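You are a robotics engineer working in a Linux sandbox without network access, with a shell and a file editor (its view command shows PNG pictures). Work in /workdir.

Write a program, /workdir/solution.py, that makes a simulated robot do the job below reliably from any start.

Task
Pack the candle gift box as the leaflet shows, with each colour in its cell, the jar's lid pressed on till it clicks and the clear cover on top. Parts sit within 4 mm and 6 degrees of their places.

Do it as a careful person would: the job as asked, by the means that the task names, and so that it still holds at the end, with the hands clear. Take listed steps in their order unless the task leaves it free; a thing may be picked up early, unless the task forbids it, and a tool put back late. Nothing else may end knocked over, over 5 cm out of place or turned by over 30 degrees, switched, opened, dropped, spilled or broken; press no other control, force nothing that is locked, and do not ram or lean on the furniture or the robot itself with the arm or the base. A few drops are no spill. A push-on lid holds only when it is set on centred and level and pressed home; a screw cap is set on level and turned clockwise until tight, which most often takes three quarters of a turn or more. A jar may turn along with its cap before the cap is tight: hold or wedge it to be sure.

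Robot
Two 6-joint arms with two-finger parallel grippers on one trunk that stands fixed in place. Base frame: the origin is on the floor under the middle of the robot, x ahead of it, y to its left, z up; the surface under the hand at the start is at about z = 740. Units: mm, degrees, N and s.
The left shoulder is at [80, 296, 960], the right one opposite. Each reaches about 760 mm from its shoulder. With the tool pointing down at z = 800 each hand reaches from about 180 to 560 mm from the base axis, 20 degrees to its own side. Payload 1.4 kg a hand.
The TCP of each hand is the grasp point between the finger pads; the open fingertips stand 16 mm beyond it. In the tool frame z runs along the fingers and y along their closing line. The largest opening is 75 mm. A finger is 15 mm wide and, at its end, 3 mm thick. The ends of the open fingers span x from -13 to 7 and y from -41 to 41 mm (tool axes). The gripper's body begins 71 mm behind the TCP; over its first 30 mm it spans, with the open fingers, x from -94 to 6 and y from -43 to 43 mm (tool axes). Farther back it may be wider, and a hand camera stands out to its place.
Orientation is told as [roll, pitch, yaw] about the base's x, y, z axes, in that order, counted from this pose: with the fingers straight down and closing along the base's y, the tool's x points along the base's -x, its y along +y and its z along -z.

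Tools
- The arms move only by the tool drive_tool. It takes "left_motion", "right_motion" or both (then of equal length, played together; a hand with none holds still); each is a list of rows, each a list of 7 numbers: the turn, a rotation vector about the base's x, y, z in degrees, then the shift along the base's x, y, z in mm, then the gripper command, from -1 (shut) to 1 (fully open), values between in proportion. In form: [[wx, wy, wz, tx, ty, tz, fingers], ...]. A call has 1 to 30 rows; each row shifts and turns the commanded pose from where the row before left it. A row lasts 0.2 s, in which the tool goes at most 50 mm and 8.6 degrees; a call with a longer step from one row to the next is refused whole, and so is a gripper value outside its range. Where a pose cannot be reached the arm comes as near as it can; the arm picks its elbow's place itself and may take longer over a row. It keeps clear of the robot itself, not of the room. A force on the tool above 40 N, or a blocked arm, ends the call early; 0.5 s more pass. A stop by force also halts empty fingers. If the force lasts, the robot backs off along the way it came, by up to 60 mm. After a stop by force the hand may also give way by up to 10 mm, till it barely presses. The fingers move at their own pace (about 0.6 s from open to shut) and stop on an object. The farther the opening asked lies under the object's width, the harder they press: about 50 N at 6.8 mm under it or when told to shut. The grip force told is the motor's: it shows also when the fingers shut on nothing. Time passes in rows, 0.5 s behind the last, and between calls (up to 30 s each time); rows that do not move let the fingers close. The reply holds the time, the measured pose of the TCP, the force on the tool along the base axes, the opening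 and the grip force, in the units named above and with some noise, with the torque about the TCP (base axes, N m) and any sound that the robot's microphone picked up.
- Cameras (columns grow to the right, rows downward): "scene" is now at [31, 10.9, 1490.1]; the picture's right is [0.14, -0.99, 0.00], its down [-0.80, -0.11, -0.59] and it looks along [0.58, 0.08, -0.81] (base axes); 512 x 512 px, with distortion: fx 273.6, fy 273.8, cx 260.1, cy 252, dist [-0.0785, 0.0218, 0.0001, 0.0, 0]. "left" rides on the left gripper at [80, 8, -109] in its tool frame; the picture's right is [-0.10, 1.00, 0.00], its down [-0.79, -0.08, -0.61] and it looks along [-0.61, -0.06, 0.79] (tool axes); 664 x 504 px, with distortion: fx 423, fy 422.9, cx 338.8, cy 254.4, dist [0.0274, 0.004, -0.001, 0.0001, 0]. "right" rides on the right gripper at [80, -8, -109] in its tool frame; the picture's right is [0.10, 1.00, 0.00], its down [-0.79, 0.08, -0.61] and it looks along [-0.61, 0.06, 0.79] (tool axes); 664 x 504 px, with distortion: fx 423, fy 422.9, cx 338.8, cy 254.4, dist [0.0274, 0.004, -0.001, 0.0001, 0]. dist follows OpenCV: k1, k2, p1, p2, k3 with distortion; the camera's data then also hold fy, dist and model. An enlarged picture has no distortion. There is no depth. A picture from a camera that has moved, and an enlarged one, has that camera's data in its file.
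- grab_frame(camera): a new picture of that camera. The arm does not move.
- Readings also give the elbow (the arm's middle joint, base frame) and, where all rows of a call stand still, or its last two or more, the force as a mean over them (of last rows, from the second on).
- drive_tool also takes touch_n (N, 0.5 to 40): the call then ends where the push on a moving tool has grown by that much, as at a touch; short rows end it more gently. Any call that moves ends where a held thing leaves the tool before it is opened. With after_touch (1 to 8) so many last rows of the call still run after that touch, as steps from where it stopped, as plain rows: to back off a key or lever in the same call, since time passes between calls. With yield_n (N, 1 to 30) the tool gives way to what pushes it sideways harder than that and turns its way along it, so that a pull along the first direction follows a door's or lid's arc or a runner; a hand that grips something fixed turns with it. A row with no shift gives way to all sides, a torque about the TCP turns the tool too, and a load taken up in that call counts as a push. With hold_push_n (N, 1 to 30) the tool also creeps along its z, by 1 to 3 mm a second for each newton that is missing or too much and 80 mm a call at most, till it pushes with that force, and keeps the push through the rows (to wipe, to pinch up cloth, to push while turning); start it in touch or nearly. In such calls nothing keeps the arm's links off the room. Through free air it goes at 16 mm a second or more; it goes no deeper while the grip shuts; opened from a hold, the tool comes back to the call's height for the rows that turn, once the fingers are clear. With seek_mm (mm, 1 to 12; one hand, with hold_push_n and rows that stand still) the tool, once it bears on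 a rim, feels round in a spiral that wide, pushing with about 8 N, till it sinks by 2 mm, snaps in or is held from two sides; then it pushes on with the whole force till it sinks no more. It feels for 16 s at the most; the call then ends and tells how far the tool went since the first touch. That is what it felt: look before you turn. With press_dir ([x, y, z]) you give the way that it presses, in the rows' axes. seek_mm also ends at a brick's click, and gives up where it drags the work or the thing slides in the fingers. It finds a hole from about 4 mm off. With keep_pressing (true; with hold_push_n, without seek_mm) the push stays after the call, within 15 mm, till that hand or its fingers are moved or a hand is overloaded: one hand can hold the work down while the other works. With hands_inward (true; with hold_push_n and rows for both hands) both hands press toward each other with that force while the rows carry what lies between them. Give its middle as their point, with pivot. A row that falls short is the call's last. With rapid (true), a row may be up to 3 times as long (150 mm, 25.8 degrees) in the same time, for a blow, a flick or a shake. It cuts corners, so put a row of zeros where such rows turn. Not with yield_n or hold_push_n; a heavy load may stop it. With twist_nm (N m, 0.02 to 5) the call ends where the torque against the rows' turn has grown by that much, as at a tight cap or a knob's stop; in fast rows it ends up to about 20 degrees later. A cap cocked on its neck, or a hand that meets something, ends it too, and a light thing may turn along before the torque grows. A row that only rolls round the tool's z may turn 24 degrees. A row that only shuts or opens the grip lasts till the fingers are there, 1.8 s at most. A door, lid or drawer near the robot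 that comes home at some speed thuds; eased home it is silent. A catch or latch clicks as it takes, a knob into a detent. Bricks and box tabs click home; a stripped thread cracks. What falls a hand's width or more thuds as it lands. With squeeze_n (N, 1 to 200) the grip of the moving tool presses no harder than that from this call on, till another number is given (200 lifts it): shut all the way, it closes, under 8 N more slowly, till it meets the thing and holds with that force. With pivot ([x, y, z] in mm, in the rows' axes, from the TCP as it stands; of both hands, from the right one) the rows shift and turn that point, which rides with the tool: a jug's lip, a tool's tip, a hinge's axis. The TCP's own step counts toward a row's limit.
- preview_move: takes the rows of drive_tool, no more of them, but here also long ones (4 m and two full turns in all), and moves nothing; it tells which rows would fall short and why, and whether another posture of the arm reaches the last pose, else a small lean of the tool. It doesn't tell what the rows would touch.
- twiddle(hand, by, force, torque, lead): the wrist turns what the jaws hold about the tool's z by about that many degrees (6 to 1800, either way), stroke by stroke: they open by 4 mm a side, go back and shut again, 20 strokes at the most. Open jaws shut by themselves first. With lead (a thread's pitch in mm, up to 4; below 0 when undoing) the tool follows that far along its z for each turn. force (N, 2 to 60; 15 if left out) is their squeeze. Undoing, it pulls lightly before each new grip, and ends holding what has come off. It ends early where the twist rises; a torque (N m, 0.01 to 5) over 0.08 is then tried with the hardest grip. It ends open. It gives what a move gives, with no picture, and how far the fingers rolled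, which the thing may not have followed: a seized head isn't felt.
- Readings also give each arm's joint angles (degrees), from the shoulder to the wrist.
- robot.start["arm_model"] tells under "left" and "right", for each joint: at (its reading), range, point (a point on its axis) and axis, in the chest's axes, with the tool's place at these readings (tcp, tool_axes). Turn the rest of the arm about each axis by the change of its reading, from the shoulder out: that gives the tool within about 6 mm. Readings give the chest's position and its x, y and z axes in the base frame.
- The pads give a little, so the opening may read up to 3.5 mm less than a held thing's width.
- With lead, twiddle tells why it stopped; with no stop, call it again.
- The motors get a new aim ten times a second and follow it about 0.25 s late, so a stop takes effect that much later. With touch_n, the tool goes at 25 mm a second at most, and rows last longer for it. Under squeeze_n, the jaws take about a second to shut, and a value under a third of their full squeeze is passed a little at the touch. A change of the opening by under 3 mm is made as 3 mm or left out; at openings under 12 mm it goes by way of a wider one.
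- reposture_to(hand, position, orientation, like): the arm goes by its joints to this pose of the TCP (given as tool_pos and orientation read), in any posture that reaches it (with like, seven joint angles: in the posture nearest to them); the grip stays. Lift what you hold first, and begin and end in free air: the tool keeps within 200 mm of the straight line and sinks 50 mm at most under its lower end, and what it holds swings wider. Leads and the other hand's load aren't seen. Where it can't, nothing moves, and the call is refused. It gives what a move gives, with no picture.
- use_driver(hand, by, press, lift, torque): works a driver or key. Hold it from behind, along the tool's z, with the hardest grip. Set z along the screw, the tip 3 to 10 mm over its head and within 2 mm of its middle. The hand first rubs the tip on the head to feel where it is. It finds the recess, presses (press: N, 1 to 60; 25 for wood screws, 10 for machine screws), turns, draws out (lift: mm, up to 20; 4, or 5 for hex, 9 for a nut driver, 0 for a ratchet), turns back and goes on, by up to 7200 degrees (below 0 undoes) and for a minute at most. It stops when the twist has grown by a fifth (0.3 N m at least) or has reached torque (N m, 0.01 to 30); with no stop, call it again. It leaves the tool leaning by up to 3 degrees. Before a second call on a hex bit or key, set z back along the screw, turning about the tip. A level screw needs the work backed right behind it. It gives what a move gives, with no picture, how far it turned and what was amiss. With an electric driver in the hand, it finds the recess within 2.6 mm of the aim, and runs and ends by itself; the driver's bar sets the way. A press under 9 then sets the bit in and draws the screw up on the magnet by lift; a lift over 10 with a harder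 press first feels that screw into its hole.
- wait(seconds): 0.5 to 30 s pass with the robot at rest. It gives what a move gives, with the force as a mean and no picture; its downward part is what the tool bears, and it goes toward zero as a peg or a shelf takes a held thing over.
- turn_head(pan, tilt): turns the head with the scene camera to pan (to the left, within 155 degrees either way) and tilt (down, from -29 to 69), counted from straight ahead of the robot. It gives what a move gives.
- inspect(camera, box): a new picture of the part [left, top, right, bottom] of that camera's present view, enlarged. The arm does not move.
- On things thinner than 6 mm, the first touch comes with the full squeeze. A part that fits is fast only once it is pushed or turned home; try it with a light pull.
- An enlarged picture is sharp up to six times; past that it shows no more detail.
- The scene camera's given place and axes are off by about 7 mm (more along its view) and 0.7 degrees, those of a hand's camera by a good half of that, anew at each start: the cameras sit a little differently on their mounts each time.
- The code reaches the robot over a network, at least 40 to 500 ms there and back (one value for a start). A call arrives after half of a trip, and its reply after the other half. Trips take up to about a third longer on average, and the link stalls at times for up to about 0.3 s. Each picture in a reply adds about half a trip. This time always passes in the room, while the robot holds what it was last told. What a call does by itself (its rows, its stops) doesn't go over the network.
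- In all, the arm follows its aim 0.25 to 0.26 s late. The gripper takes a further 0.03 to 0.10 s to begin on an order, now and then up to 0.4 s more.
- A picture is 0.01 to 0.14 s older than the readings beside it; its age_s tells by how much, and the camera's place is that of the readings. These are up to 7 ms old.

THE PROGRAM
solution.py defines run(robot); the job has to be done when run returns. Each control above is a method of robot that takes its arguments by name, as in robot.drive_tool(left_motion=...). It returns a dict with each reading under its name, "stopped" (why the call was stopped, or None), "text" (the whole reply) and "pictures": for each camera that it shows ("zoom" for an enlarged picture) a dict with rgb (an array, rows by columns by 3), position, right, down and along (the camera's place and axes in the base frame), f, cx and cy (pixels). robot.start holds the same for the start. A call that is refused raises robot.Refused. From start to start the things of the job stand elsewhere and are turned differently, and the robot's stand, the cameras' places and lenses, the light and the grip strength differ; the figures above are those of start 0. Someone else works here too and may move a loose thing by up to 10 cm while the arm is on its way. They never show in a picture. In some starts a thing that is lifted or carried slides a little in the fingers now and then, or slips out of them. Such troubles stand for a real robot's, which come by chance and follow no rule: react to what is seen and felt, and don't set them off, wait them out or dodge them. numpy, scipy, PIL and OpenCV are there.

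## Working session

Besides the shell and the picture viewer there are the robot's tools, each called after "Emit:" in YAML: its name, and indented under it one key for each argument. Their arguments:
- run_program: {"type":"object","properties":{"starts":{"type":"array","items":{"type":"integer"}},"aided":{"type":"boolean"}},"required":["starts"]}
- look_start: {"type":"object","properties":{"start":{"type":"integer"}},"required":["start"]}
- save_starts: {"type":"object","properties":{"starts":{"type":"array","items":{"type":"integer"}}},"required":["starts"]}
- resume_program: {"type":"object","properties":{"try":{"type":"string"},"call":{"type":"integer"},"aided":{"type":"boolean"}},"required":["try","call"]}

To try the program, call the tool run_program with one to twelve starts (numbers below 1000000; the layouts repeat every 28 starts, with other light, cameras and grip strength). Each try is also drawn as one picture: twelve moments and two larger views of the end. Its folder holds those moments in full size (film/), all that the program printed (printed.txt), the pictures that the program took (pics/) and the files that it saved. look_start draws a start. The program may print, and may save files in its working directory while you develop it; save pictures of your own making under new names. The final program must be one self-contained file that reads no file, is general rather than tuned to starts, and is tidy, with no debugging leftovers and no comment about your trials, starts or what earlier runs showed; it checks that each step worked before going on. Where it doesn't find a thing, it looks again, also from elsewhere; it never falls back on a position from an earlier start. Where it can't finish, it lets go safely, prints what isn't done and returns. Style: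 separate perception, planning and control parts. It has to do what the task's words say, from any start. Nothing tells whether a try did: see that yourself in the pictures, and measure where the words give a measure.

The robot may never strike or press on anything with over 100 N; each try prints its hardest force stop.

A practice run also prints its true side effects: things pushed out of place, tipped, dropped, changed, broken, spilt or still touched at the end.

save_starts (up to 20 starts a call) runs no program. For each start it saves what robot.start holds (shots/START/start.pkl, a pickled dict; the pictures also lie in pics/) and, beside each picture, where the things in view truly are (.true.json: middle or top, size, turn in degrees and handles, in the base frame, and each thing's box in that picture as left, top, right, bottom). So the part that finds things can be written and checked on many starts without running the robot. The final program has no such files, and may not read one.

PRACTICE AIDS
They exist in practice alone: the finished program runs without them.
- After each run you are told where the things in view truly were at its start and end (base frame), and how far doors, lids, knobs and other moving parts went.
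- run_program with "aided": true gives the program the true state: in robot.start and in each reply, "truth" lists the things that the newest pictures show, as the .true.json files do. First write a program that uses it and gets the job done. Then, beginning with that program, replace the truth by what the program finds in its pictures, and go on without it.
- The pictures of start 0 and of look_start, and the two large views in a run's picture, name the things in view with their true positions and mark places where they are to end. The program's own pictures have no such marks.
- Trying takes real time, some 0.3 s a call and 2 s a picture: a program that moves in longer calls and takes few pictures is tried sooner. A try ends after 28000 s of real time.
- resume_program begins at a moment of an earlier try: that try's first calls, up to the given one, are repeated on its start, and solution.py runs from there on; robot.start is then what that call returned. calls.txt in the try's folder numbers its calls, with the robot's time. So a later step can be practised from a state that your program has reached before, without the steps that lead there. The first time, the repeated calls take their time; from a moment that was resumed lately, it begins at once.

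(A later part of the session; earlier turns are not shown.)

```bash
cd /workdir; cat src/vis.py src/models.py
```

```text
from kin import *
def log(*a): pass  # DEV

# ---------------------------------------------------------------- perception: pictures and edge fitting

# How an edge shows: the weights of red, green and blue, and for a line half its width in mm.
RED, LIGHT, PINK, CARD, ORANGE, GREEN, BLUE, YELLOW, PALE, COOL, ANY, WIRE, TRIM = range(13)
LOOKS = np.array([[1, 0, 0, 0], [0.33, 0.33, 0.33, 0], [1.5, -1.5, 0, 0], [0, 1.5, -1.5, 0], [1, 0, -1, 0],
                  [-0.7, 1.2, -0.6, 0], [-1.2, 0, 1.2, 0], [0.3, 0.8, -0.9, 0], [0, 1, 0, 0], [0, 0, 1, 0],
                  [0.45, 0.45, 0.45, 0], [0.4, 0.4, 0.4, 1.3], [0, 0.6, 0, 2.6]], np.float32)


class View:
    """One picture with its lens. Camera axes: x right, y down, z along the view."""

    def __init__(self, pic):
        self.rgb = np.ascontiguousarray(pic["rgb"])
        self.height, self.width = self.rgb.shape[:2]
        self.focal = np.array([pic["f"], pic.get("fy", pic["f"])], float)
        self.centre = np.array([pic["cx"], pic["cy"]], float)
        self.dist = np.array(pic.get("dist", np.zeros(5)), float)
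        u, _, vt = np.linalg.svd(np.array([pic["right"], pic["down"], pic["along"]], float).T)
        self.told = pose(u @ vt, pic["position"])
        self.camera = self.told
        self.name = ""  # DEV
        self.blocked = np.zeros((self.height, self.width), bool)
        self.soft = cv2.GaussianBlur(self.rgb.astype(np.float32) / 255, (0, 0), 0.7)

    def project(self, points):
        xy = points[..., :2] / np.maximum(points[..., 2:], 1.0)
        r2 = np.minimum((xy ** 2).sum(-1, keepdims=True), 2.5)
        k1, k2, p1, p2, _ = self.dist
        cross = 2 * xy[..., :1] * xy[..., 1:]
        bent = xy * (1 + k1 * r2 + k2 * r2 ** 2) + cross * [p1, p2] + (r2 + 2 * xy ** 2) * [p2, p1]
        return bent * self.focal + self.centre

    def rays(self, pixels):
        pixels = np.asarray(pixels, float)
        points = np.concatenate([(pixels - self.centre) / self.focal, np.ones(pixels.shape[:-1] + (1,))], -1)
        for _ in range(6):
            points[..., :2] += (pixels - self.project(points)) / self.focal
        return points

    def pixels_of(self, points):
        return self.project(apply(inv(self.camera), points))

    def on_level(self, pixels, z):
        """The points at the height z that these pixels show."""
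        rays = self.rays(pixels) @ self.camera[:3, :3].T
        return self.camera[:3, 3] + rays * (z - self.camera[2, 3]) / np.minimum(rays[..., 2:], -1e-3)

    def inside(self, pixels, margin=3):
        return ((pixels >= margin) & (pixels <= [self.width - 1 - margin, self.height - 1 - margin])).all(-1)

    def free(self, pixels, margin=3):
        ok = self.inside(pixels, margin)
        at = np.rint(pixels[ok]).astype(int)
        ok[ok] = ~self.blocked[at[:, 1], at[:, 0]]
        return ok


def take_picture(robot, camera, box=None):
    if box is None:
        return View(robot.grab_frame(camera=camera)["pictures"][camera])
    return View(robot.inspect(camera=camera, box=[int(v) for v in box])["pictures"]["zoom"])


def sample(image, pixels):
    shape = pixels.shape[:-1]
    if not pixels.size:
        return np.zeros(shape + image.shape[2:], np.float32)
    flat = pixels.reshape(shape[0], -1, 2).astype(np.float32)
    return cv2.remap(image, flat, None, cv2.INTER_LINEAR, borderMode=cv2.BORDER_REPLICATE).reshape(shape + image.shape[2:])


def saturation(colours):
    return np.ptp(colours, axis=-1) / (colours.max(-1) + 0.03)


class Edges:
    """Points on a model's edges: place, direction, the side on which a channel is higher, that channel."""

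    def __init__(self, rows=None):
        self.rows = np.zeros((0, 10)) if rows is None else rows

    def add(self, points, along, high, kind):
        points = np.reshape(points, (-1, 3))
        parts = [np.broadcast_to(np.asarray(v, float), points.shape) for v in (points, along, high)]
        self.rows = np.vstack([self.rows, np.hstack(parts + [np.full((len(points), 1), kind)])])
        return self

    def line(self, a, b, high, kind, step=4.0):
        a, b = np.asarray(a, float), np.asarray(b, float)
        n = max(1, int(norm(b - a) / step))
        return self.add(a + np.outer((np.arange(n) + 0.5) / n, b - a), unit(b - a), high, kind)

    def ring(self, radius, z, high, kind, keep=None, step=2.5):
        """A level circle; high counts outward and upward, and keep(outward directions) picks its points."""
        angles = np.linspace(0, 2 * math.pi, max(12, int(2 * math.pi * radius / step)), endpoint=False)
        out = np.stack([np.cos(angles), np.sin(angles), 0 * angles], 1)
        out = out if keep is None else out[keep(out)]
        return self.add(out * radius + UP * z, out[:, [1, 0, 2]] * [-1, 1, 0], out * high[0] + UP * high[1], kind)

    def outline(self, eye, profile, kind, sense=1, step=2.5):
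        """The outline of a convex round body (radius, z from the foot up); sense 1: the channel is higher inside."""
        profile = np.asarray(profile, float)
        faces = [(0.0, -1.0)] + [unit([b[1] - a[1], a[0] - b[0]]) for a, b in zip(profile, profile[1:])] + [(0.0, 1.0)]
        for (radius, z), below, above in zip(profile, faces, faces[1:]):
            def facing(out, face):
                return (out @ eye - radius) * face[0] + (eye[2] - z) * face[1]
            self.ring(radius, z, -sense * unit(np.add(below, above)), kind,
                      lambda out: facing(out, below) * facing(out, above) < 0, step)
        for a, b, face in zip(profile, profile[1:], faces[1:]):
            cosine = (a[0] - face[1] * (eye[2] - a[1]) / face[0]) / max(norm(eye[:2]), 1e-6)
            for side in (1, -1) if abs(cosine) < 1 else ():
                out = axis_rot(2, math.degrees(math.atan2(eye[1], eye[0]) + side * math.acos(cosine)))[:, 0]
                self.line(out * a[0] + UP * a[1], out * b[0] + UP * b[1], -sense * (out * face[0] + UP * face[1]), kind, step)
        return self

    def ball(self, eye, centre, radius, kind, count=20):
        toward = unit(eye - centre)
        first = unit(np.cross(toward, [0.3, 0.5, 0.8]))
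        angles = np.linspace(0, 2 * math.pi, count, endpoint=False)[:, None]
        out = np.cos(angles) * first + np.sin(angles) * np.cross(toward, first)
        return self.add(centre + radius * out, np.cross(toward, out), -out, kind)

    def without_hidden(self, eye, blocks, into=np.eye(4)):
        """Drops the points behind any block (low corner, high corner); `into` leads to the blocks' frame."""
        if not len(blocks) or not len(self.rows):
            return self
        blocks, eye = np.asarray(blocks, float), apply(into, eye)
        ray = apply(into, self.rows[:, :3])[:, None] - eye
        ray = np.where(np.abs(ray) < 1e-9, 1e-9, ray)
        a, b = (blocks[:, 0] + 0.02 - eye) / ray, (blocks[:, 1] - 0.02 - eye) / ray
        enter, leave = np.minimum(a, b).max(-1), np.maximum(a, b).min(-1)
        return Edges(self.rows[~((enter < leave) & (enter < 1) & (leave > 0)).any(1)])


class Sight:
    """A model in one picture: model(eye) gives its visible edges, place(x) its pose in the camera's axes."""

    def __init__(self, view, model, place, sigma=1.0):
        self.view, self.model, self.place, self.sigma = view, model, place, sigma

    def lay_out(self, x):
        t = self.place(x)
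        rows = self.model(inv(t)[:3, 3]).rows
        points = apply(t, rows[:, :3])
        pixels = self.view.project(points)
        along = self.view.project(points + 0.2 * rows[:, 3:6] @ t[:3, :3].T) - pixels
        high = self.view.project(points + 0.2 * rows[:, 6:9] @ t[:3, :3].T) - pixels
        along /= np.maximum(np.linalg.norm(along, axis=1, keepdims=True), 1e-9)
        across = along[:, ::-1] * [1, -1]
        across *= np.where((across * high).sum(1) < 0, -1.0, 1.0)[:, None]
        keep = (points[:, 2] > 20) & self.view.free(pixels)
        self.scale = self.view.focal[0] / points[keep, 2]
        self.seen = keep.mean() if len(keep) else 0.0
        return rows[keep], pixels[keep], along[keep], across[keep]

    def response(self, kinds, pixels, along, across, offsets):
        """How much the picture looks like each edge at these offsets across it."""
        grid = (pixels[:, None, None] + offsets[:, None, None] * across[:, None, None]
                + np.arange(-2, 3)[:, None] * along[:, None, None])
        profile = sample(self.view.soft, grid).mean(2)
        looks = LOOKS[kinds]
        step = (profile[:, 2:] - profile[:, :-2]) * looks[:, None, :3]
        result = np.where((kinds == ANY)[:, None], np.linalg.norm(step, axis=2), step.sum(2))
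        for kind in (WIRE, TRIM):
            line = kinds == kind
            if line.any():
                aside = (np.maximum(LOOKS[kind, 3] * self.scale, 1.8)[:, None] * across)[line, None, None]
                one, two = ((sample(self.view.soft, grid[line] + s * aside).mean(2) - profile[line]) * LOOKS[kind, :3]
                            for s in (1, -1))
                depth = np.minimum(one, two).max(2)
                if kind == WIRE:
                    depth = np.sqrt(np.maximum((one * two).sum(2), 0)) * np.exp(-(saturation(profile[line]) / 0.4) ** 2)
                result[line] = depth[:, 1:-1]
        return result

    def match(self, x, reach, floor=0.012):
        """Looks across each edge for the nearest clear step of the right sense."""
        rows, pixels, along, across = self.lay_out(x)
        self.tried = len(rows)
        offsets = np.arange(-reach - 1.5, reach + 1.6, 0.5)
        slope = self.response(rows[:, 9].astype(int), pixels, along, across, offsets)
        left, mid, right = slope[:, :-2], slope[:, 1:-1], slope[:, 2:]
        peak = (mid >= left) & (mid > right) & (mid > floor)
        merit = peak * np.sqrt(np.maximum(mid, 0)) * np.exp(-0.7 * (offsets[2:-2] / reach) ** 2)
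        i, j = np.arange(len(rows)), merit.argmax(1) if len(rows) else np.zeros(0, int)
        shift = offsets[2:-2][j] + 0.25 * (left - right)[i, j] / np.minimum((left - 2 * mid + right)[i, j], -1e-9)
        found = pixels + np.clip(shift, -reach - 1, reach + 1)[:, None] * across
        good = (merit[i, j] > 0) & self.view.free(found)
        self.points, self.found, self.across = rows[good, :3], found[good], across[good]
        self.weight = np.minimum(mid[i, j][good] / (3 * floor), 1.0)

    def residual(self, x):
        return ((self.view.project(apply(self.place(x), self.points)) - self.found) * self.across).sum(1)


class Fit:
    """The unknowns, what the pictures tell of them, and how many edge points (and what share) agree."""

    def __init__(self, x, info, prior, score, tried):
        self.x, self.info, self.score = x, info, score
        self.cov = np.linalg.inv(info + prior)
        self.surprise = float(x @ prior @ x)
        self.share = score / max(tried, 1)


def fit_edges(sights, start, spread, reaches=(8, 4, 2.5, 2)):
    """Moves the unknowns x till the models' edges lie on the pictures'; spread is the prior's."""
    x = np.array(start, float)
    spread = np.asarray(spread, float)
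    prior = np.diag(spread ** -2.0) if spread.ndim == 1 else np.linalg.inv(spread)

    def residual(at):
        return np.concatenate([s.residual(at) for s in sights])

    for reach in reaches:
        for s in sights:
            s.match(x, reach)
        strength = np.concatenate([s.weight for s in sights])
        base = np.concatenate([s.weight / s.sigma ** 2 for s in sights])
        r = residual(x)
        slope = np.stack([(residual(x + 0.01 * e) - r) / 0.01 for e in np.eye(len(x))], 1)
        for scale in (0.6, 0.35, 0.25, 0.25):
            w = base / (1 + (r / (scale * reach)) ** 2) ** 2
            info = slope.T @ (slope * w[:, None])
            step = -np.linalg.solve(info + prior, slope.T @ (w * r) + prior @ x)
            x, r = x + step, r + slope @ step
    return Fit(x, info, prior, float((strength * np.exp(-0.5 * (r / 0.6) ** 2)).sum()), sum(s.tried for s in sights))


def best_shifts(sight, x, reach, count=4, turns=(0.0,)):
    """Turns of the camera (rotation vectors) that bring the model's outline onto the picture's."""
    view = sight.view
    rows, pixels, _, across = sight.lay_out(x)
    rows, pixels, across = (v[rows[:, 9] < ANY] for v in (rows, pixels, across))
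    if len(rows) < 8:
        return []
    stride = max(1, int(reach / 20))
    steps = np.arange(-reach, reach + 1, stride)
    pad = int(reach + 60)
    slopes = {}
    for kind in np.unique(rows[:, 9]).astype(int):
        soft = cv2.GaussianBlur(view.soft @ LOOKS[kind, :3], (0, 0), 0.8 * stride)
        g = np.dstack([cv2.Sobel(soft, cv2.CV_32F, 1, 0), cv2.Sobel(soft, cv2.CV_32F, 0, 1)]) / 8
        g /= np.linalg.norm(g, axis=2, keepdims=True) + 0.02 / stride
        g[view.blocked] = 0
        slopes[kind] = np.pad(g, ((pad, pad), (pad, pad), (0, 0)))
    middle = pixels.mean(0)
    found = []
    for turn in turns:
        spin = axis_rot(2, turn)[:2, :2]
        at = np.rint((pixels - middle) @ spin.T + middle).astype(int) + pad + steps[0]
        total = np.zeros((len(steps), len(steps)), np.float32)
        span = len(steps) * stride
        for (u, v), n, kind in list(zip(at, (across @ spin.T).astype(np.float32), rows[:, 9]))[::1 + len(rows) // 250]:
            patch = slopes[int(kind)][max(v, 0):v + span:stride, max(u, 0):u + span:stride]
            if patch.shape[:2] == total.shape:
                total += np.maximum(patch @ n, 0) ** 3
        for v, u in zip(*np.nonzero(total >= cv2.dilate(total, np.ones((5, 5))))):
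            found.append((total[v, u], turn, steps[u], steps[v]))
    result = []
    for _, turn, du, dv in sorted(found, reverse=True)[:count]:
        before, after = (unit(r) for r in view.rays([middle, middle + [du, dv]]))
        result.append(log_rot(exp_rot(np.degrees(np.cross(before, after))) @ exp_rot(before * turn)))
    return result
from vis import *

# ---------------------------------------------------------------- perception: the shapes of the parts
# Every part's frame has its origin under its middle, with z up.

BOARD_Z, TABLE_Z = 749.0, 740.0
FLANGE, BOX_OUT, BOX_IN = np.array([102.0, 96.0]), np.array([96.0, 90.0]), np.array([93.0, 87.0])
FLANGE_TOP, BOX_FLOOR, BOX_TOP = 4.0, 5.0, 39.0
PITCH = np.array([62.0, 58.0])
BOARD_HALF, MAT_HALF = np.array([150.0, 440.0]), np.array([145.7, 435.3])
RACK = {"long": [(35.0, 106.0, 0.0), (35.0, 139.0, 0.0)], "short": [(35.0, 172.0, 0.0), (35.0, 205.0, 0.0)]}
CARD_HEIGHT, CARD_HALF = 34.0, 1.5
KNOT_TOP = 90.0
# Half the length, half the width and the height of each kind of part.
SIZES = {"short": (86.0, CARD_HALF, CARD_HEIGHT), "long": (92.0, CARD_HALF, CARD_HEIGHT), "jar": (23.0, 23.0, 48.0),
         "lid": (23.0, 23.0, 16.0), "tulip": (22.0, 22.0, 54.0), "cover": (94.0, 100.0, 72.0)}
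CARDS, ROUND = ("short", "long"), ("jar", "lid", "tulip")
WAX = {"orange": ORANGE, "green": GREEN, "blue": BLUE, "pink": PINK}
WAX_PROFILE = [(12.0, 8.5), (16.2, 16.0), (18.1, 24.0), (18.3, 37.2)]
LEAFLET_HALF, LEAFLET_HEIGHT, LEAFLET_SLOPE = 210.5, 301.0, 60.0
FINGER_FRONT, FINGER_TIP = 6.5, 15.8
FULL_OPENING = 75.0


def box_blocks():
    blocks = [[[-FLANGE[0], -FLANGE[1], 0], [FLANGE[0], FLANGE[1], FLANGE_TOP]]]
    for axis in (0, 1):
        for sign in (1, -1):
            out, along = np.eye(3)[axis] * sign, np.eye(3)[1 - axis] * BOX_OUT[1 - axis]
            corners = np.array([out * BOX_IN[axis] - along, out * BOX_OUT[axis] + along + UP * BOX_TOP])
            blocks.append([corners.min(0), corners.max(0)])
    return blocks


def box_edges(eye, covers=()):
    """Rim, flange and floor lines of the box; covers are further blocks that hide them."""
    edges = Edges()
    for axis in (0, 1):
        for sign in (1, -1):
            out, along = np.eye(3)[axis] * sign, np.eye(3)[1 - axis]
            lines = [(BOX_OUT, BOX_TOP, -out, RED), (BOX_IN, BOX_TOP, out, RED)]
            lines.append((FLANGE, 0.0, UP, PINK) if eye @ out > FLANGE[axis] else (FLANGE, FLANGE_TOP, -out, PINK))
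            if eye @ out < BOX_IN[axis] - 10:
                lines.append((BOX_IN, FLANGE_TOP + 0.3, -out, RED))
            for half, z, high, kind in lines:
                middle = out * half[axis] + UP * z
                edges.line(middle - along * half[1 - axis], middle + along * half[1 - axis], high, kind,
                           8.0 if half is BOX_IN and z < BOX_TOP else 4.0)
    for x in PITCH[0] / 2 * np.array([1, -1]):
        for sign in (1, -1):
            if eye[1] * sign < BOX_IN[1] - 30:
                for dx, side in ((5.6, -1), (1.8, 1), (-1.8, -1), (-5.6, 1)):
                    foot = np.array([x + dx, sign * (BOX_IN[1] - 6), 0])
                    edges.line(foot + UP * 16, foot + UP * 28, [side, 0, 0], LIGHT, 3.0)
    return edges.without_hidden(eye, box_blocks() + list(covers))


def card_edges(eye, kind):
    """Outline and top face of a divider, with its length along x."""
    half = SIZES[kind][0]
    slot = PITCH[1] / 2 if kind == "short" else PITCH[0] / 2
    whole, broken = [(-half, half)], [(-half, -slot - 5), (5 - slot, slot - 5), (slot + 5, half)]
    top, bottom = (broken, whole) if kind == "short" else (whole, broken)
    edges = Edges()
    for sign in (1, -1):
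        y = sign * CARD_HALF
        facing = eye[1] * sign > CARD_HALF
        for a, b in top:
            edges.line([a, y, CARD_HEIGHT], [b, y, CARD_HEIGHT], [0, -sign, 0], LIGHT if facing else CARD, 3.0)
        for a, b in bottom if facing else []:
            edges.line([a, y, 0], [b, y, 0], UP, CARD, 3.0)
        x = sign * half
        if eye[0] * sign > half:
            for side in (1, -1):
                if eye[1] * side <= CARD_HALF:
                    edges.line([x, side * CARD_HALF, 1], [x, side * CARD_HALF, CARD_HEIGHT], [0, -side, 0], CARD, 1.5)
            edges.line([x, -0.6, 0], [x, 0.6, 0], UP, CARD, 0.2)
        else:
            if abs(eye[1]) > CARD_HALF:
                y = math.copysign(CARD_HALF, eye[1])
                edges.line([x, y, 1], [x, y, CARD_HEIGHT], [-sign, 0, 0], CARD, 1.5)
            edges.line([x, -0.6, CARD_HEIGHT], [x, 0.6, CARD_HEIGHT], [-sign, 0, 0], CARD, 0.2)
    return edges


def card_places(kind):
    """Where the dividers of a kind stand in the box's frame."""
    if kind == "short":
        return [pose(axis_rot(2, 90), (s * PITCH[0] / 2, 0, BOX_FLOOR)) for s in (1, -1)]
    return [pose(None, (0, s * PITCH[1] / 2, BOX_FLOOR)) for s in (-1, 1)]


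def wax_edges(eye, colour):
    return Edges().outline(eye, WAX_PROFILE, WAX[colour])


def tulip_edges(eye, colour):
    """The wax, its yellow heart and the glass's rim of six lobes."""
    def rim(angles):
        dip = 1 - np.abs(np.cos(3 * angles)) ** 0.77
        radius = 21.8 - 1.6 * dip
        return np.stack([radius * np.cos(angles), radius * np.sin(angles), 55.3 - 5.1 * dip], 1)

    angles = np.radians(np.arange(2.5, 360, 5))
    angles = angles[np.abs(np.cos(3 * angles)) > 0.15]
    along = rim(angles + 1e-3) - rim(angles)
    edges = Edges().add(rim(angles), along / np.linalg.norm(along, axis=1, keepdims=True), UP, WIRE)
    edges = edges.without_hidden(eye, [[[-17, -17, 16], [17, 17, 38]]])
    wax = wax_edges(eye, colour).rows
    if unit(eye - UP * 42.5)[2] > 0.3:
        edges.ball(eye, UP * 42.5, 3.9, YELLOW)
    else:
        wax = wax[wax[:, 2] > WAX_PROFILE[0][1]]
        edges.outline(eye, [(12.6, 0.0), (13.0, 4.5)], LIGHT, -1)
        edges.rows = edges.rows[np.abs(edges.rows[:, 2] - 4.5) > 0.1]
    return Edges(np.vstack([wax, edges.rows]))


def jar_edges(eye):
    edges = Edges().outline(eye, [(22.0, 0.0), (22.9, 1.0), (22.9, 46.8), (22.0, 47.8)], ANY)
    if eye[2] > 55:
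        edges.ring(19.3, 47.1, (1, 0), PALE).ring(22.9, 47.4, (-0.7, 0.7), LIGHT, lambda out: out @ eye > 30)
    return edges


def lid_edges(eye):
    edges = Edges().outline(eye, [(22.8, 6.0), (22.8, 14.6), (21.8, 15.8)], COOL, -1, 1.8)
    return edges.ring(22.8, 14.9, (-0.7, 0.7), ANY, lambda out: out @ eye > 30)


def cover_edges(eye):
    """The dark trim round the foot, and the ribbon, which runs along x."""
    edges = Edges()
    for s in (1, -1):
        edges.line([-93, s * 99, 2.5], [93, s * 99, 2.5], UP, TRIM)
        for u in (1, -1):
            edges.line([s * 93, u * 99, 2.5], [s * 93, u * 9, 2.5], UP, TRIM)
            edges.line([s * 42, u * 5, 71.2], [s * 93, u * 5, 71.2], [0, u, 0], PALE, 3.0)
            if abs(eye[0] - s * 93) > 0.25 * norm(eye):
                edges.line([s * 93.5, u * 5, 6], [s * 93.5, u * 5, 70], [0, u, 0], PALE, 3.0)
        if eye[0] * s < 93:
            edges.line([s * 93.5, -3, 71.2], [s * 93.5, 3, 71.2], [s, 0, 0], PALE, 1.0)
    return edges.without_hidden(eye, [[[-37, -10, 72], [37, 10, KNOT_TOP]]])


def board_edges(eye):
    edges = Edges()
    for axis in (0, 1):
        for sign in (1, -1):
            out, along = np.eye(3)[axis] * sign, np.eye(3)[1 - axis] * (MAT_HALF[1 - axis] - 12)
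            edges.line(out * MAT_HALF[axis] - along, out * MAT_HALF[axis] + along, out, ORANGE, 8.0 - 4.0 * axis)
    return edges


def leaflet_edges(eye):
    """The lines that frame the leaflet's eight pictures; x runs up the sheet."""
    edges = Edges()
    for x in (7.0, 138.7, 270.7):
        edges.line([x, -201.2, 0], [x, 202.6, 0], [1, 0, 0], WIRE, 6.0)
    for y in (202.6, 102.1, 0.4, -100.7, -201.2):
        edges.line([7.0, y, 0], [270.7, y, 0], [0, 1, 0], WIRE, 6.0)
    return edges


class Part:
    """A loose part, its pose, and the covariance of that pose about the part's middle."""

    def __init__(self, kind, place, colour=None):
        self.kind, self.pose, self.colour = kind, place, colour
        self.size = np.array(SIZES[kind])
        self.to_middle = pose(None, UP * self.size[2] / 2)
        self.cov = np.eye(6)
        self.share = 0.0

    @property
    def name(self):
        return " ".join(filter(None, (self.colour, self.kind, "divider" if self.kind in CARDS else None)))

    @property
    def middle(self):
        return apply(self.pose, UP * self.size[2] / 2)

    def nudged(self, place, six):
        return nudged(place @ self.to_middle, six) @ inv(self.to_middle)

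    def edges(self, eye):
        if self.kind in CARDS:
            return card_edges(eye, self.kind)
        if self.kind == "tulip":
            return tulip_edges(eye, self.colour)
        return {"jar": jar_edges, "lid": lid_edges, "cover": cover_edges}[self.kind](eye)

    def corners(self):
        """Points whose convex hull is the part, in its own frame."""
        x, y, height = self.size
        if self.kind not in ROUND:
            return np.array([[a, b, z] for a in (-x, x) for b in (-y, y) for z in (0, height)])
        levels = [(13, 0), (20, 22), (x, height)] if self.kind == "tulip" else [(x, 0), (x, height)]
        return np.vstack([axis_rot(2, np.arange(0, 360, 30))[:, :, 0] * r + UP * z for r, z in levels])

    def screen(self, frame):
        """A block in the given frame that stands for the part where it hides other things."""
        points = apply(inv(frame) @ self.pose, self.corners() * ([0.8, 0.8, 1] if self.kind in ROUND else 1))
        return [points.min(0), points.max(0)]


def finger_edges(opening):
    """Outline of the two fingers as the hand's camera sees it, in the tool frame."""
    outer = np.array([[FINGER_FRONT, 3.0, 13.3], [FINGER_FRONT, 8.05, -13.5], [FINGER_FRONT, 19.86, -41.2]])
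    inner = np.array([[2.4, 0, FINGER_TIP], [-4.5, 0, FINGER_TIP], [-13.6, 0, 6.0], [-20.6, 0, -3.1]])
    edges = Edges()
    for sign in (1, -1):
        for curve, high in ((outer, [0, sign, 0]), (inner, [-1, 0, 1])):
            curve = (curve + [0, opening / 2, 0]) * [1, sign, 1]
            for a, b in zip(curve, curve[1:]):
                edges.line(a, b, high, LIGHT, 1.0)
    return edges


def finger_solids(opening):
    """Corner points of the convex pieces of both fingers, in the tool frame."""
    tip = [[6.5, 0, 15.8], [-4.5, 0, 15.8], [6.5, 3, 15.8], [-4.5, 3, 15.8], [6.5, 0, -13.5], [6.5, 8, -13.5], [-32, 0, -13.5]]
    root = [[6.5, 0, -13.5], [6.5, 8, -13.5], [-32, 0, -13.5], [6.5, 25, -52], [6.5, 25, -70], [6.5, 0, -70], [-60, 0, -43]]
    return [(np.array(piece, float) + [0, opening / 2, 0]) * [1, sign, 1] for piece in (tip, root) for sign in (1, -1)]


def block_out(view, solids, margin=4):
    """Marks the pixels covered by convex solids (points in the camera's axes) as unusable."""
    mask = np.zeros((view.height, view.width), np.uint8)
    for points in solids:
        points = points[points[:, 2] > 5]
        if len(points) >= 3:
            pixels = np.clip(view.project(points), -4000, 4000).astype(np.int32)
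            cv2.fillConvexPoly(mask, cv2.convexHull(pixels), 1)
    view.blocked = view.blocked | (cv2.dilate(mask, np.ones((2 * margin + 1,) * 2, np.uint8)) > 0)
```

```bash
cd /workdir; cat src/scene.py
```

```text
from track import *

# ---------------------------------------------------------------- perception: finding the things on the table

# The ranges of hue, saturation and value of each colour, once the board's mat is made neutral.
TINTS = {"orange": (12, 42, 0.50, 1, 0.3, 9), "green": (80, 145, 0.27, 1, 0.13, 9), "blue": (190, 228, 0.25, 1, 0.13, 9),
         "pink": (318, 358, 0.27, 0.5, 0.25, 9), "purple": (240, 305, 0.11, 1, 0.13, 9), "wood": (12, 36, 0.26, 0.6, 0.15, 0.72),
         "crimson": (325, 365, 0.48, 1, 0.13, 9)}
ENOUGH = {"short": 0.42, "long": 0.42, "jar": 0.55, "lid": 0.55, "tulip": 0.46, "cover": 0.36}
STOCK = {("short", None): 2, ("long", None): 2, ("jar", None): 1, ("lid", None): 1, ("cover", None): 1,
         **{("tulip", colour): 2 for colour in WAX}}
CELLS = [(i, j) for i in (1, 0, -1) for j in (1, 0, -1) if i or j]
# The leaflet's view from above, on the sheet, and the weights that bring out each of its inks.
SCHEME_MIDDLE, SCHEME_HALF, SCHEME_PITCH = np.array([[64.6, -151.2, 0], [48.5, 45.7, 0], [29.4, 27.5, 0]])
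INKS = {"orange": (0.8, 0.4, -1.2), "green": (-0.7, 1.2, -0.5), "blue": (-1, 0, 1), "pink": (0.5, -1, 0.5)}
LYING_TILT, LYING_HEIGHT = 84.0, 19.0


class NotFound(Exception):
    """Something that the job needs is not in the pictures."""


def flat(place, x):
    """The pose turned about z and shifted along the table."""
    return nudged(place, [0, 0, x[0], x[1], x[2], 0])


def grid_of(xs, ys, z):
    return np.stack(np.meshgrid(xs, ys, [z], indexing="ij"), -1)[:, :, 0]


def peaks(image, least, apart):
    rows, columns = np.nonzero((image > least) & (image >= cv2.dilate(image, np.ones((2 * int(apart) + 1,) * 2))))
    found = []
    for pixel in np.stack([columns, rows], 1)[np.argsort(-image[rows, columns])]:
        if all(norm(pixel - other) > apart for other in found):
            found.append(pixel)
    return found


def fit_part(part, view, starts, spread, model=None, reaches=(7, 4, 2.5, 2)):
    """Fits the part from each of these poses; gives (merit, pose, fit), the best first."""
    results = []
    for start in starts:
        edges = model(start) if model else part.edges
        sight = Sight(view, edges, lambda x: inv(view.camera) @ part.nudged(start, x))
        fit = fit_edges([sight], np.zeros(6), spread, reaches)
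        fit.share *= min(1.0, sight.seen / 0.5)
        results.append((fit.share - 0.002 * fit.surprise, part.nudged(start, fit.x), fit))
    return sorted(results, key=lambda result: -result[0])


def spins(place, angles=(0, 20, 40)):
    return [place @ pose(axis_rot(2, angle)) for angle in angles]


class Scene:
    """What lies where, as the head camera shows it. The box, as first seen, anchors all poses."""

    def __init__(self, robot):
        self.robot = robot
        self.error = np.zeros(6)
        self.balance = np.ones(3, np.float32)
        self.wide = self.box = self.board = self.leaflet = self.scheme = None
        self.views, self.parts = [], []
        self.lifted, self.clicked = None, False

    def look(self, centre=None, half=0):
        """The whole view, or that many pixels to each side of a point, enlarged."""
        window = None
        if centre is not None:
            pixel = np.clip(self.wide.pixels_of(centre), half, [self.wide.width - half, self.wide.height - half])
            window = np.r_[pixel - half, pixel + half].round()
        view = take_picture(self.robot, "scene", window)
        view.camera = nudged(view.told, self.error)
        if centre is None:
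            self.wide = view
        return view

    def tint(self, colours, name):
        low, high = np.reshape(TINTS[name], (3, 2)).T
        hsv = cv2.cvtColor(colours * self.balance, cv2.COLOR_RGB2HSV)
        hsv[..., 0] = (hsv[..., 0] - low[0]) % 360 + low[0]
        return ((hsv >= low) & (hsv <= high)).all(-1).astype(np.float32)

    # The furniture of the job: box, board and leaflet.

    def spot_box(self):
        """The middle of the pink square in the whole view."""
        points = grid_of(np.arange(100, 950, 4.0), np.arange(-560, 560, 4.0), BOARD_Z + 20)
        colours = sample(self.wide.soft, self.wide.pixels_of(points))
        pink = np.clip((colours[..., 0] - colours[..., 1]) / (colours[..., 0] + 0.1), 0, 0.14)
        merit = cv2.blur(pink, (49, 47)) - 0.8 * cv2.blur(pink, (69, 67))
        return points[np.unravel_index(merit.argmax(), merit.shape)] * [1, 1, 0] + UP * BOARD_Z

    def box_model(self):
        screens = self.screens()
        return lambda eye: box_edges(eye, screens)

    def anchor(self):
        """Finds the box, and with it how the head camera truly sits."""
        self.error = np.zeros(6)
        self.look()
        guess = pose(None, self.spot_box())
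        view = self.look(guess[:3, 3], 52)
        sight = Sight(view, box_edges, lambda x: inv(nudged(view.told, x[:6])) @ flat(guess, x[6:]))
        fits = []
        for yaw in (0, 7, -7, 14, -14):
            start = np.r_[np.zeros(6), yaw, 0, 0]
            for turn in best_shifts(sight, start, 60, 2, (-2, 0, 2)):
                pixel = view.project(exp_rot(turn) @ apply(inv(view.told), guess[:3, 3]))
                start[7:] = (view.on_level(pixel, BOARD_Z) - guess[:3, 3])[:2]
                fits.append(fit_edges([sight], start, [0.7] * 3 + [7] * 3 + [5, 60, 60], (14, 10, 6, 4, 2.5, 2, 2)))
            best = max(fits, key=lambda f: f.score, default=None)
            if best and best.share > 0.55:
                break
        if best is None or best.share < 0.45:
            raise NotFound("the box")
        self.error, self.box = best.x[:6], flat(guess, best.x[6:])
        self.wide.camera = nudged(self.wide.told, self.error)
        self.find_board()

    def find_board(self):
        guess = self.box @ pose(None, (-35, 25, 0))
        views = [self.look(apply(guess, (0, y, 0)), 85) for y in (-290, 290)]
        sights = [Sight(v, board_edges, lambda x, v=v: inv(v.camera) @ flat(guess, x)) for v in views]
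        fit = fit_edges(sights, np.zeros(3), [5, 60, 60], (10, 6, 3, 2))
        for turn in best_shifts(sights[0], np.zeros(3), 110, 4, (-8, -4, 0, 4, 8)) if fit.share < 0.45 else []:
            seen = apply(guess, (0, -290, 0))
            pixel = views[0].project(exp_rot(turn) @ apply(inv(views[0].camera), seen))
            start = np.r_[0, (views[0].on_level(pixel, BOARD_Z) - seen)[:2]]
            fit = max(fit, fit_edges(sights, start, [5, 60, 60], (30, 20, 10, 6, 3, 2)), key=lambda f: f.score)
        if fit.share < 0.3:
            raise NotFound("the board")
        self.board = flat(guess, fit.x)
        points = apply(self.board, grid_of(np.linspace(-135, 135, 15), np.linspace(-420, 420, 40), 0))
        colours = sample(self.wide.soft, self.wide.pixels_of(points)).reshape(-1, 3)
        self.grey = np.median(colours[saturation(colours) < 0.2], 0)
        self.balance = (np.array([0.60, 0.62, 0.65]) / self.grey).astype(np.float32)

    def find_leaflet(self):
        """Locates the leaflet behind the board and reads its view from above."""
        guess = self.board @ pose(axis_rot(1, -LEAFLET_SLOPE), (230, -25, TABLE_Z + 2 - BOARD_Z))
        view = self.look(apply(guess, (140, 0, 0)), 85)
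        grey = view.soft.mean(2)
        dark = cv2.GaussianBlur(np.minimum(cv2.morphologyEx(grey, cv2.MORPH_BLACKHAT, np.ones((7, 7))), 0.12), (0, 0), 1.5)
        lines = leaflet_edges(None).rows[::3, :3]
        shifts = grid_of(np.arange(-60, 61, 3.0), np.arange(-90, 91, 3.0), 0).reshape(-1, 1, 3)
        found = []
        for yaw in np.arange(-15, 15.1, 1.0):
            merit = sample(dark, view.pixels_of(apply(flat(guess, (yaw, 0, 0)), lines) + shifts)).mean(1)
            found.append((merit.max(), yaw, *shifts[merit.argmax(), 0, :2]))
        start = flat(guess, max(found)[1:])
        sight = Sight(view, leaflet_edges, lambda x: inv(view.camera) @ nudged(start, x))
        fit = fit_edges([sight], np.zeros(6), [0.5, 1, 2, 5, 5, 1], (5, 3, 2))
        if fit.share < 0.4:
            raise NotFound("the leaflet")
        self.leaflet = nudged(start, fit.x)

    def read_leaflet(self):
        """Reads the colour of each cell from the leaflet's view from above."""
        view = self.look(apply(self.leaflet, SCHEME_MIDDLE), 43)

        def colours_at(points):
            return sample(view.soft, view.pixels_of(apply(self.leaflet, points))) * self.balance

        side = np.linspace(-1, 1, 21)
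        border = np.array([[*point, 0] for s in side for point in ((s, 1), (s, -1), (1, s), (-1, s))])
        middles = grid_of(np.arange(-14, 14.1), np.arange(-14, 14.1), 0).reshape(-1, 1, 3) + SCHEME_MIDDLE
        outside, inside = (colours_at(middles + border * (SCHEME_HALF + by))[..., 1].mean(1) for by in (1.5, -1.5))
        middle = middles[(outside - inside).argmax(), 0]
        ring = np.vstack([axis_rot(2, np.arange(0, 360, 10))[:, :, 0] * radius for radius in (6.5, 7.5, 8.5)])
        colours = colours_at(np.array([middle + SCHEME_PITCH * (*cell, 0) + ring for cell in CELLS]))
        likeness = np.percentile((colours / colours.mean(2, keepdims=True)) @ np.array(list(INKS.values())).T, 75, axis=1)
        scheme = {CELLS[i]: colour for colour, column in zip(INKS, likeness.T) for i in np.argsort(-column)[:2]}
        if (outside - inside).max() < 0.2 or len(scheme) < len(CELLS):
            raise NotFound("the leaflet's colours")
        self.scheme = scheme

    def follow_box(self, view):
        """Measures the box again, since it is loose; tells whether it is still near its last place."""
        sight = Sight(view, self.box_model(), lambda x: inv(view.camera) @ flat(self.box, x))
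        fit = fit_edges([sight], np.zeros(3), [3, 20, 20], (4, 2.5, 2))
        for turn in best_shifts(sight, np.zeros(3), 70, 3, (-8, -4, 0, 4, 8)) if fit.share < 0.45 else []:
            pixel = view.project(exp_rot(turn) @ apply(inv(view.camera), self.box[:3, 3]))
            start = np.r_[0, (view.on_level(pixel, BOARD_Z) - self.box[:3, 3])[:2]]
            fit = max(fit, fit_edges([sight], start, [8, 60, 60], (20, 12, 8, 4, 2.5, 2)), key=lambda f: f.score)
        if fit.share > 0.33:
            self.box = flat(self.box, fit.x)
        log("   box share %.2f" % fit.share, fit.x)
        return fit.share > 0.33

    # The loose parts.

    def in_box(self, point, margin=0.0):
        return bool((np.abs(apply(inv(self.box), point)[:2]) < BOX_OUT + margin).all())

    def board_depth(self, point):
        """How far a point lies inside the board's edge, and the way out over the nearest edge."""
        local = apply(inv(self.board), point)[:2]
        room = BOARD_HALF - np.abs(local)
        axis = int(room.argmin())
        return room[axis], self.board[:3, axis] * np.sign(local[axis])

    def ground(self, point):
        if self.in_box(point):
            return BOARD_Z + BOX_FLOOR
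        return BOARD_Z if self.board_depth(point)[0] > 0 else TABLE_Z

    def on_table(self, point):
        x, y, _ = apply(inv(self.board), point)
        return -215 < x < 560 and -640 < y < 620

    def before_leaflet(self, view, pixel):
        """Whether this pixel shows the leaflet."""
        eye, ray = apply(inv(self.leaflet), view.camera[:3, 3]), (inv(self.leaflet) @ view.camera)[:3, :3] @ view.rays(pixel)
        x, y, _ = eye - ray * eye[2] / ray[2]
        return 0 < x < LEAFLET_HEIGHT and abs(y) < LEAFLET_HALF

    def screens(self, skip=None):
        """Blocks in the box's frame for the parts in and round it."""
        return [p.screen(self.box) for p in self.parts if p is not skip and p.kind != "cover" and self.in_box(p.middle, 60)]

    def visible(self, part):
        """The part's edges at a pose, without those that the box and its neighbours hide."""
        def model(place):
            blocks = box_blocks()[1:] + self.screens(part) if self.in_box(place[:3, 3], 40) else []
            if part.kind in ROUND:
                blocks = [b for b in blocks if not (np.abs(apply(inv(self.box), place[:3, 3]) - np.mean(b, 0))[:2] < 12).all()
                          or part.kind == "jar"]
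            into = inv(self.box) @ place
            return lambda eye: part.edges(eye).without_hidden(eye, blocks, into)
        return model

    def best_view(self, point):
        """The sharpest picture that shows the point well inside its frame."""
        def merit(view):
            pixel = view.pixels_of(point)
            room = min(pixel.min(), view.width - pixel.max()) / view.focal[0] * norm(point - view.camera[:3, 3])
            return min(room, 60) + 1e-3 * view.focal[0]
        return max(self.views, key=merit)

    def unrest(self, part, place):
        """By how many millimetres a round part at this pose would hang in the air or stick in the board."""
        if part.kind not in ROUND or self.in_box(place[:3, 3]):
            return 0.0
        points = apply(place, part.corners())
        depth = (BOARD_HALF - np.abs(apply(inv(self.board), points)[:, :2])).min(1)
        over_board, over_table = np.maximum(points[:, 2] - BOARD_Z, -depth).min(), points[:, 2].min() - TABLE_Z
        hanging = min(over_table, max(over_board, -self.board_depth(place[:3, 3])[0]))
        return max(0.0, -over_board - 2.5, -over_table - 2.5, hanging - 2.5)

    def measure(self, part, trials, least=None):
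        """Tries (poses, spread) in turn till one fits well; the best becomes the part's pose."""
        best = None
        for starts, spread in trials:
            starts = starts() if callable(starts) else starts
            if not starts:
                continue
            view = self.best_view(apply(starts[0], UP * part.size[2] / 2))
            results = fit_part(part, view, starts, spread, self.visible(part))
            result = max(((merit - 0.04 * self.unrest(part, place), place, fit) for merit, place, fit in results), key=lambda r: r[0])
            if best is None or result[0] > best[0] + 0.03:
                best = result
            if best[0] > ENOUGH[part.kind] + (0.2 if part.kind == "tulip" else 0.35):
                break
        if best is None or best[0] < (least or ENOUGH[part.kind]):
            return False
        part.share, part.pose, part.cov = best[0], best[1], best[2].cov
        return True

    def round_trials(self, part, view, pixel):
        """The ways in which a round part that shows at this pixel may stand, lean or lie."""
        height = {"tulip": 31.0, "jar": 41.0, "lid": 14.0}[part.kind]
        ground = self.ground(view.on_level(pixel, BOARD_Z + height))
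        mark = view.on_level(pixel, ground + height)
        turns = (0, 20, 40) if part.kind == "tulip" else (0,)
        trials = [(spins(pose(None, mark - UP * height), turns), [0.4, 0.4, 20, 8, 8, 0.7])]
        depth, out = self.board_depth(mark)
        if -45 < depth < 20:
            other = BOARD_Z + TABLE_Z - ground
            trials.append((spins(pose(None, view.on_level(pixel, other + height) - UP * height), turns), trials[0][1]))
            mark = view.on_level(pixel, TABLE_Z + 4 + height)
            leaning = [pose(exp_rot(np.cross(UP, out) * tilt), mark) @ pose(None, -UP * height) for tilt in (7, 15, 23, 30)]
            trials.append((leaning if part.kind != "tulip" else spins(leaning[1]), [4, 4, 20, 8, 8, 2]))
        if part.kind == "lid" and self.in_box(mark):
            trials.append(([pose(None, view.on_level(pixel, ground + 58) - UP * height)], [8, 8, 1, 6, 6, 4]))
        if part.kind == "tulip":
            trials.append((lambda: self.lying_starts(part, view, view.on_level(pixel, ground + LYING_HEIGHT)), [5, 5, 8, 5, 5, 2.5]))
        return trials

    def lying_starts(self, part, view, mark):
        starts = [pose(axis_rot(2, heading) @ axis_rot(1, LYING_TILT), mark) @ pose(None, -UP * 24) for heading in range(0, 360, 30)]
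        ranked = fit_part(part, view, starts, [2, 2, 20, 8, 8, 2], lambda _: lambda eye: wax_edges(eye, part.colour), (7, 4, 2.5))
        return [s for _, place, _ in ranked[:3] for s in spins(place, (0, 15, 30, 45))]

    def missing(self, kind, colour=None):
        return STOCK[kind, colour] - sum((p.kind, p.colour) == (kind, colour) for p in self.parts + [self.lifted] if p)

    def lift(self, part):
        self.parts.remove(part)
        self.lifted = part

    def set_down(self, part, place):
        part.pose, self.lifted = place, None
        self.parts.append(part)

    @property
    def covered(self):
        return any(p.kind == "cover" and self.in_box(p.middle) for p in self.parts)

    def under_lid(self, part):
        return part.kind == "jar" and any(p.kind == "lid" and norm((p.pose - part.pose)[:2, 3]) < 12 for p in self.parts)

    def explained(self, view, pixel):
        """Whether a known round part covers this pixel."""
        return any(cv2.pointPolygonTest(cv2.convexHull(view.pixels_of(apply(p.pose, p.corners() * [0.8, 0.8, 0.75])).astype(np.float32)),
                                        (float(pixel[0]), float(pixel[1])), False) > 0 for p in self.parts if p.kind in ROUND)

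    def search_round(self):
        """Looks for missing candles and the lid at patches of their colours."""
        for kind, colour, tint in [("jar", None, "purple")] + [("tulip", c, c) for c in WAX] + [("lid", None, "wood")]:
            spots = []
            for view in self.views if self.missing(kind, colour) > 0 else []:
                scale = view.focal[0] / norm(self.box[:3, 3] - view.camera[:3, 3])
                patches = cv2.GaussianBlur(self.tint(view.soft, tint), (0, 0), 9 * scale)
                patches -= 0.9 * cv2.GaussianBlur(patches, (0, 0), 30 * scale)
                spots += [(patches[pixel[1], pixel[0]], view, pixel) for pixel in peaks(patches, 0.2, 18 * scale)]
            tried = 0
            for _, view, pixel in sorted(spots, key=lambda spot: -spot[0]):
                mark = view.on_level(pixel, BOARD_Z + 25)
                if not self.on_table(mark) or self.before_leaflet(view, pixel) or self.explained(view, pixel):
                    continue
                part, tried = Part(kind, None, colour), tried + 1
                if self.measure(part, self.round_trials(part, view, pixel)) and self.stands_alone(part):
                    self.parts.append(part)
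                if self.missing(kind, colour) < 1 or tried > 10:
                    break

    def stands_alone(self, part):
        return all(norm(part.middle - other.middle) > 24 for other in self.parts if other.kind in ROUND and other is not part)

    def search_cards(self):
        """Looks for missing dividers in the rack and at their places in the box."""
        for kind in CARDS:
            for place in [self.board @ pose(None, at) for at in RACK[kind]] + [self.box @ at for at in card_places(kind)]:
                taken = any(p.kind in CARDS and norm((p.pose - place)[:2, 3]) < 12 for p in self.parts)
                card = Part(kind, place)
                if self.missing(kind) > 0 and not taken and self.confirm(card):
                    self.parts.append(card)

    def search_cover(self):
        """Finds the cover by its ribbon, whose bow is the widest crimson patch."""
        for view in self.views:
            if self.missing("cover") < 1:
                return
            scale = view.focal[0] / norm(self.box[:3, 3] - view.camera[:3, 3])
            crimson = self.tint(view.soft, "crimson")
            near = cv2.GaussianBlur(crimson, (0, 0), 2.5 * scale)
            ribbon = np.array([[x, 0, 72 + 12 * (abs(x) < 36)] for x in range(-90, 91, 6)], float)
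            trim = cover_edges(UP * 500).rows
            points = np.vstack([ribbon, trim[trim[:, 9] == TRIM][::4, :3]])
            for pixel in peaks(cv2.GaussianBlur(crimson, (0, 0), 14 * scale), 0.2, 50 * scale)[:3]:
                mark = view.on_level(pixel, BOARD_Z + 80)
                if not self.on_table(mark) or self.before_leaflet(view, pixel):
                    continue
                shifts = grid_of(np.arange(-30, 31, 3.0), np.arange(-30, 31, 3.0), -80).reshape(-1, 1, 3) + mark
                found = []
                for yaw in range(0, 180, 3):
                    merit = sample(near, view.pixels_of(points @ axis_rot(2, yaw).T + shifts)).mean(1)
                    found.append((merit.max(), yaw, shifts[merit.argmax(), 0]))
                starts = [pose(axis_rot(2, yaw), at) for _, yaw, at in sorted(found, key=lambda f: -f[0])[:3]]
                cover = Part("cover", None)
                if self.missing("cover") and self.measure(cover, [(starts, [2.5, 2.5, 4, 6, 6, 3])]) and self.confirm(cover):
                    self.parts.append(cover)

    def confirm(self, part):
        """Measures a known part again where it is thought to be."""
        if part.kind in CARDS:
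            raised = [shifted(part.pose, UP * z) for z in (6, 12, 18, 26, 33)] if self.in_box(part.middle) else []
            return self.measure(part, [([part.pose], [0.5, 0.5, 0.5, 1.2, 1.2, 1.5]), (raised, [4, 4, 1, 2, 2, 4])])
        ground = BOARD_Z + FLANGE_TOP if part.kind == "cover" and self.in_box(part.middle) else self.ground(part.middle)
        level = pose(axis_rot(2, yaw_of(part.pose)), (*part.pose[:2, 3], ground))
        free = [3, 3, 5, 4, 4, 2]
        if tilt_of(part.pose) > 2.5 or abs(part.pose[2, 3] - ground) > (5 if part.kind == "cover" else 3):
            return self.measure(part, [([part.pose], free)])
        if part.kind == "cover":
            return self.measure(part, [([level], [0.05, 0.05, 4, 5, 5, 0.05]), ([part.pose], free)])
        spread = [0.4, 0.4, 20, 5, 5, 0.5]
        return self.measure(part, [([level], spread), (spins(level, (20, 40) if part.kind == "tulip" else ()), spread),
                                   ([level], [8, 8, 20, 5, 5, 3])])

    def survey(self, wider=False):
        """New pictures of the table; brings the box and all parts up to date."""
        view = self.look(apply(self.box, (-45, 0, 20)), 62)
        if not self.follow_box(view):
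            self.look()
            self.box = pose(self.board[:3, :3], self.spot_box())
            view = self.look(apply(self.box, (-45, 0, 20)), 62)
            if not self.follow_box(view):
                raise NotFound("the box")
        spots = [(10, -380), (10, 330)] + [(330, -420), (330, 400), (-120, -420), (-120, 450)] * wider
        self.views = [view] + [self.look(apply(self.board, (x, y, 20)), 88) for x, y in spots]
        for part in sorted(self.parts, key=lambda p: p.kind not in ("cover", "lid")):
            hidden = self.under_lid(part) or (self.covered and part.kind != "cover")
            if not hidden and not self.confirm(part):
                self.parts.remove(part)
        self.search_cards()
        self.search_cover()
        self.search_round()
```

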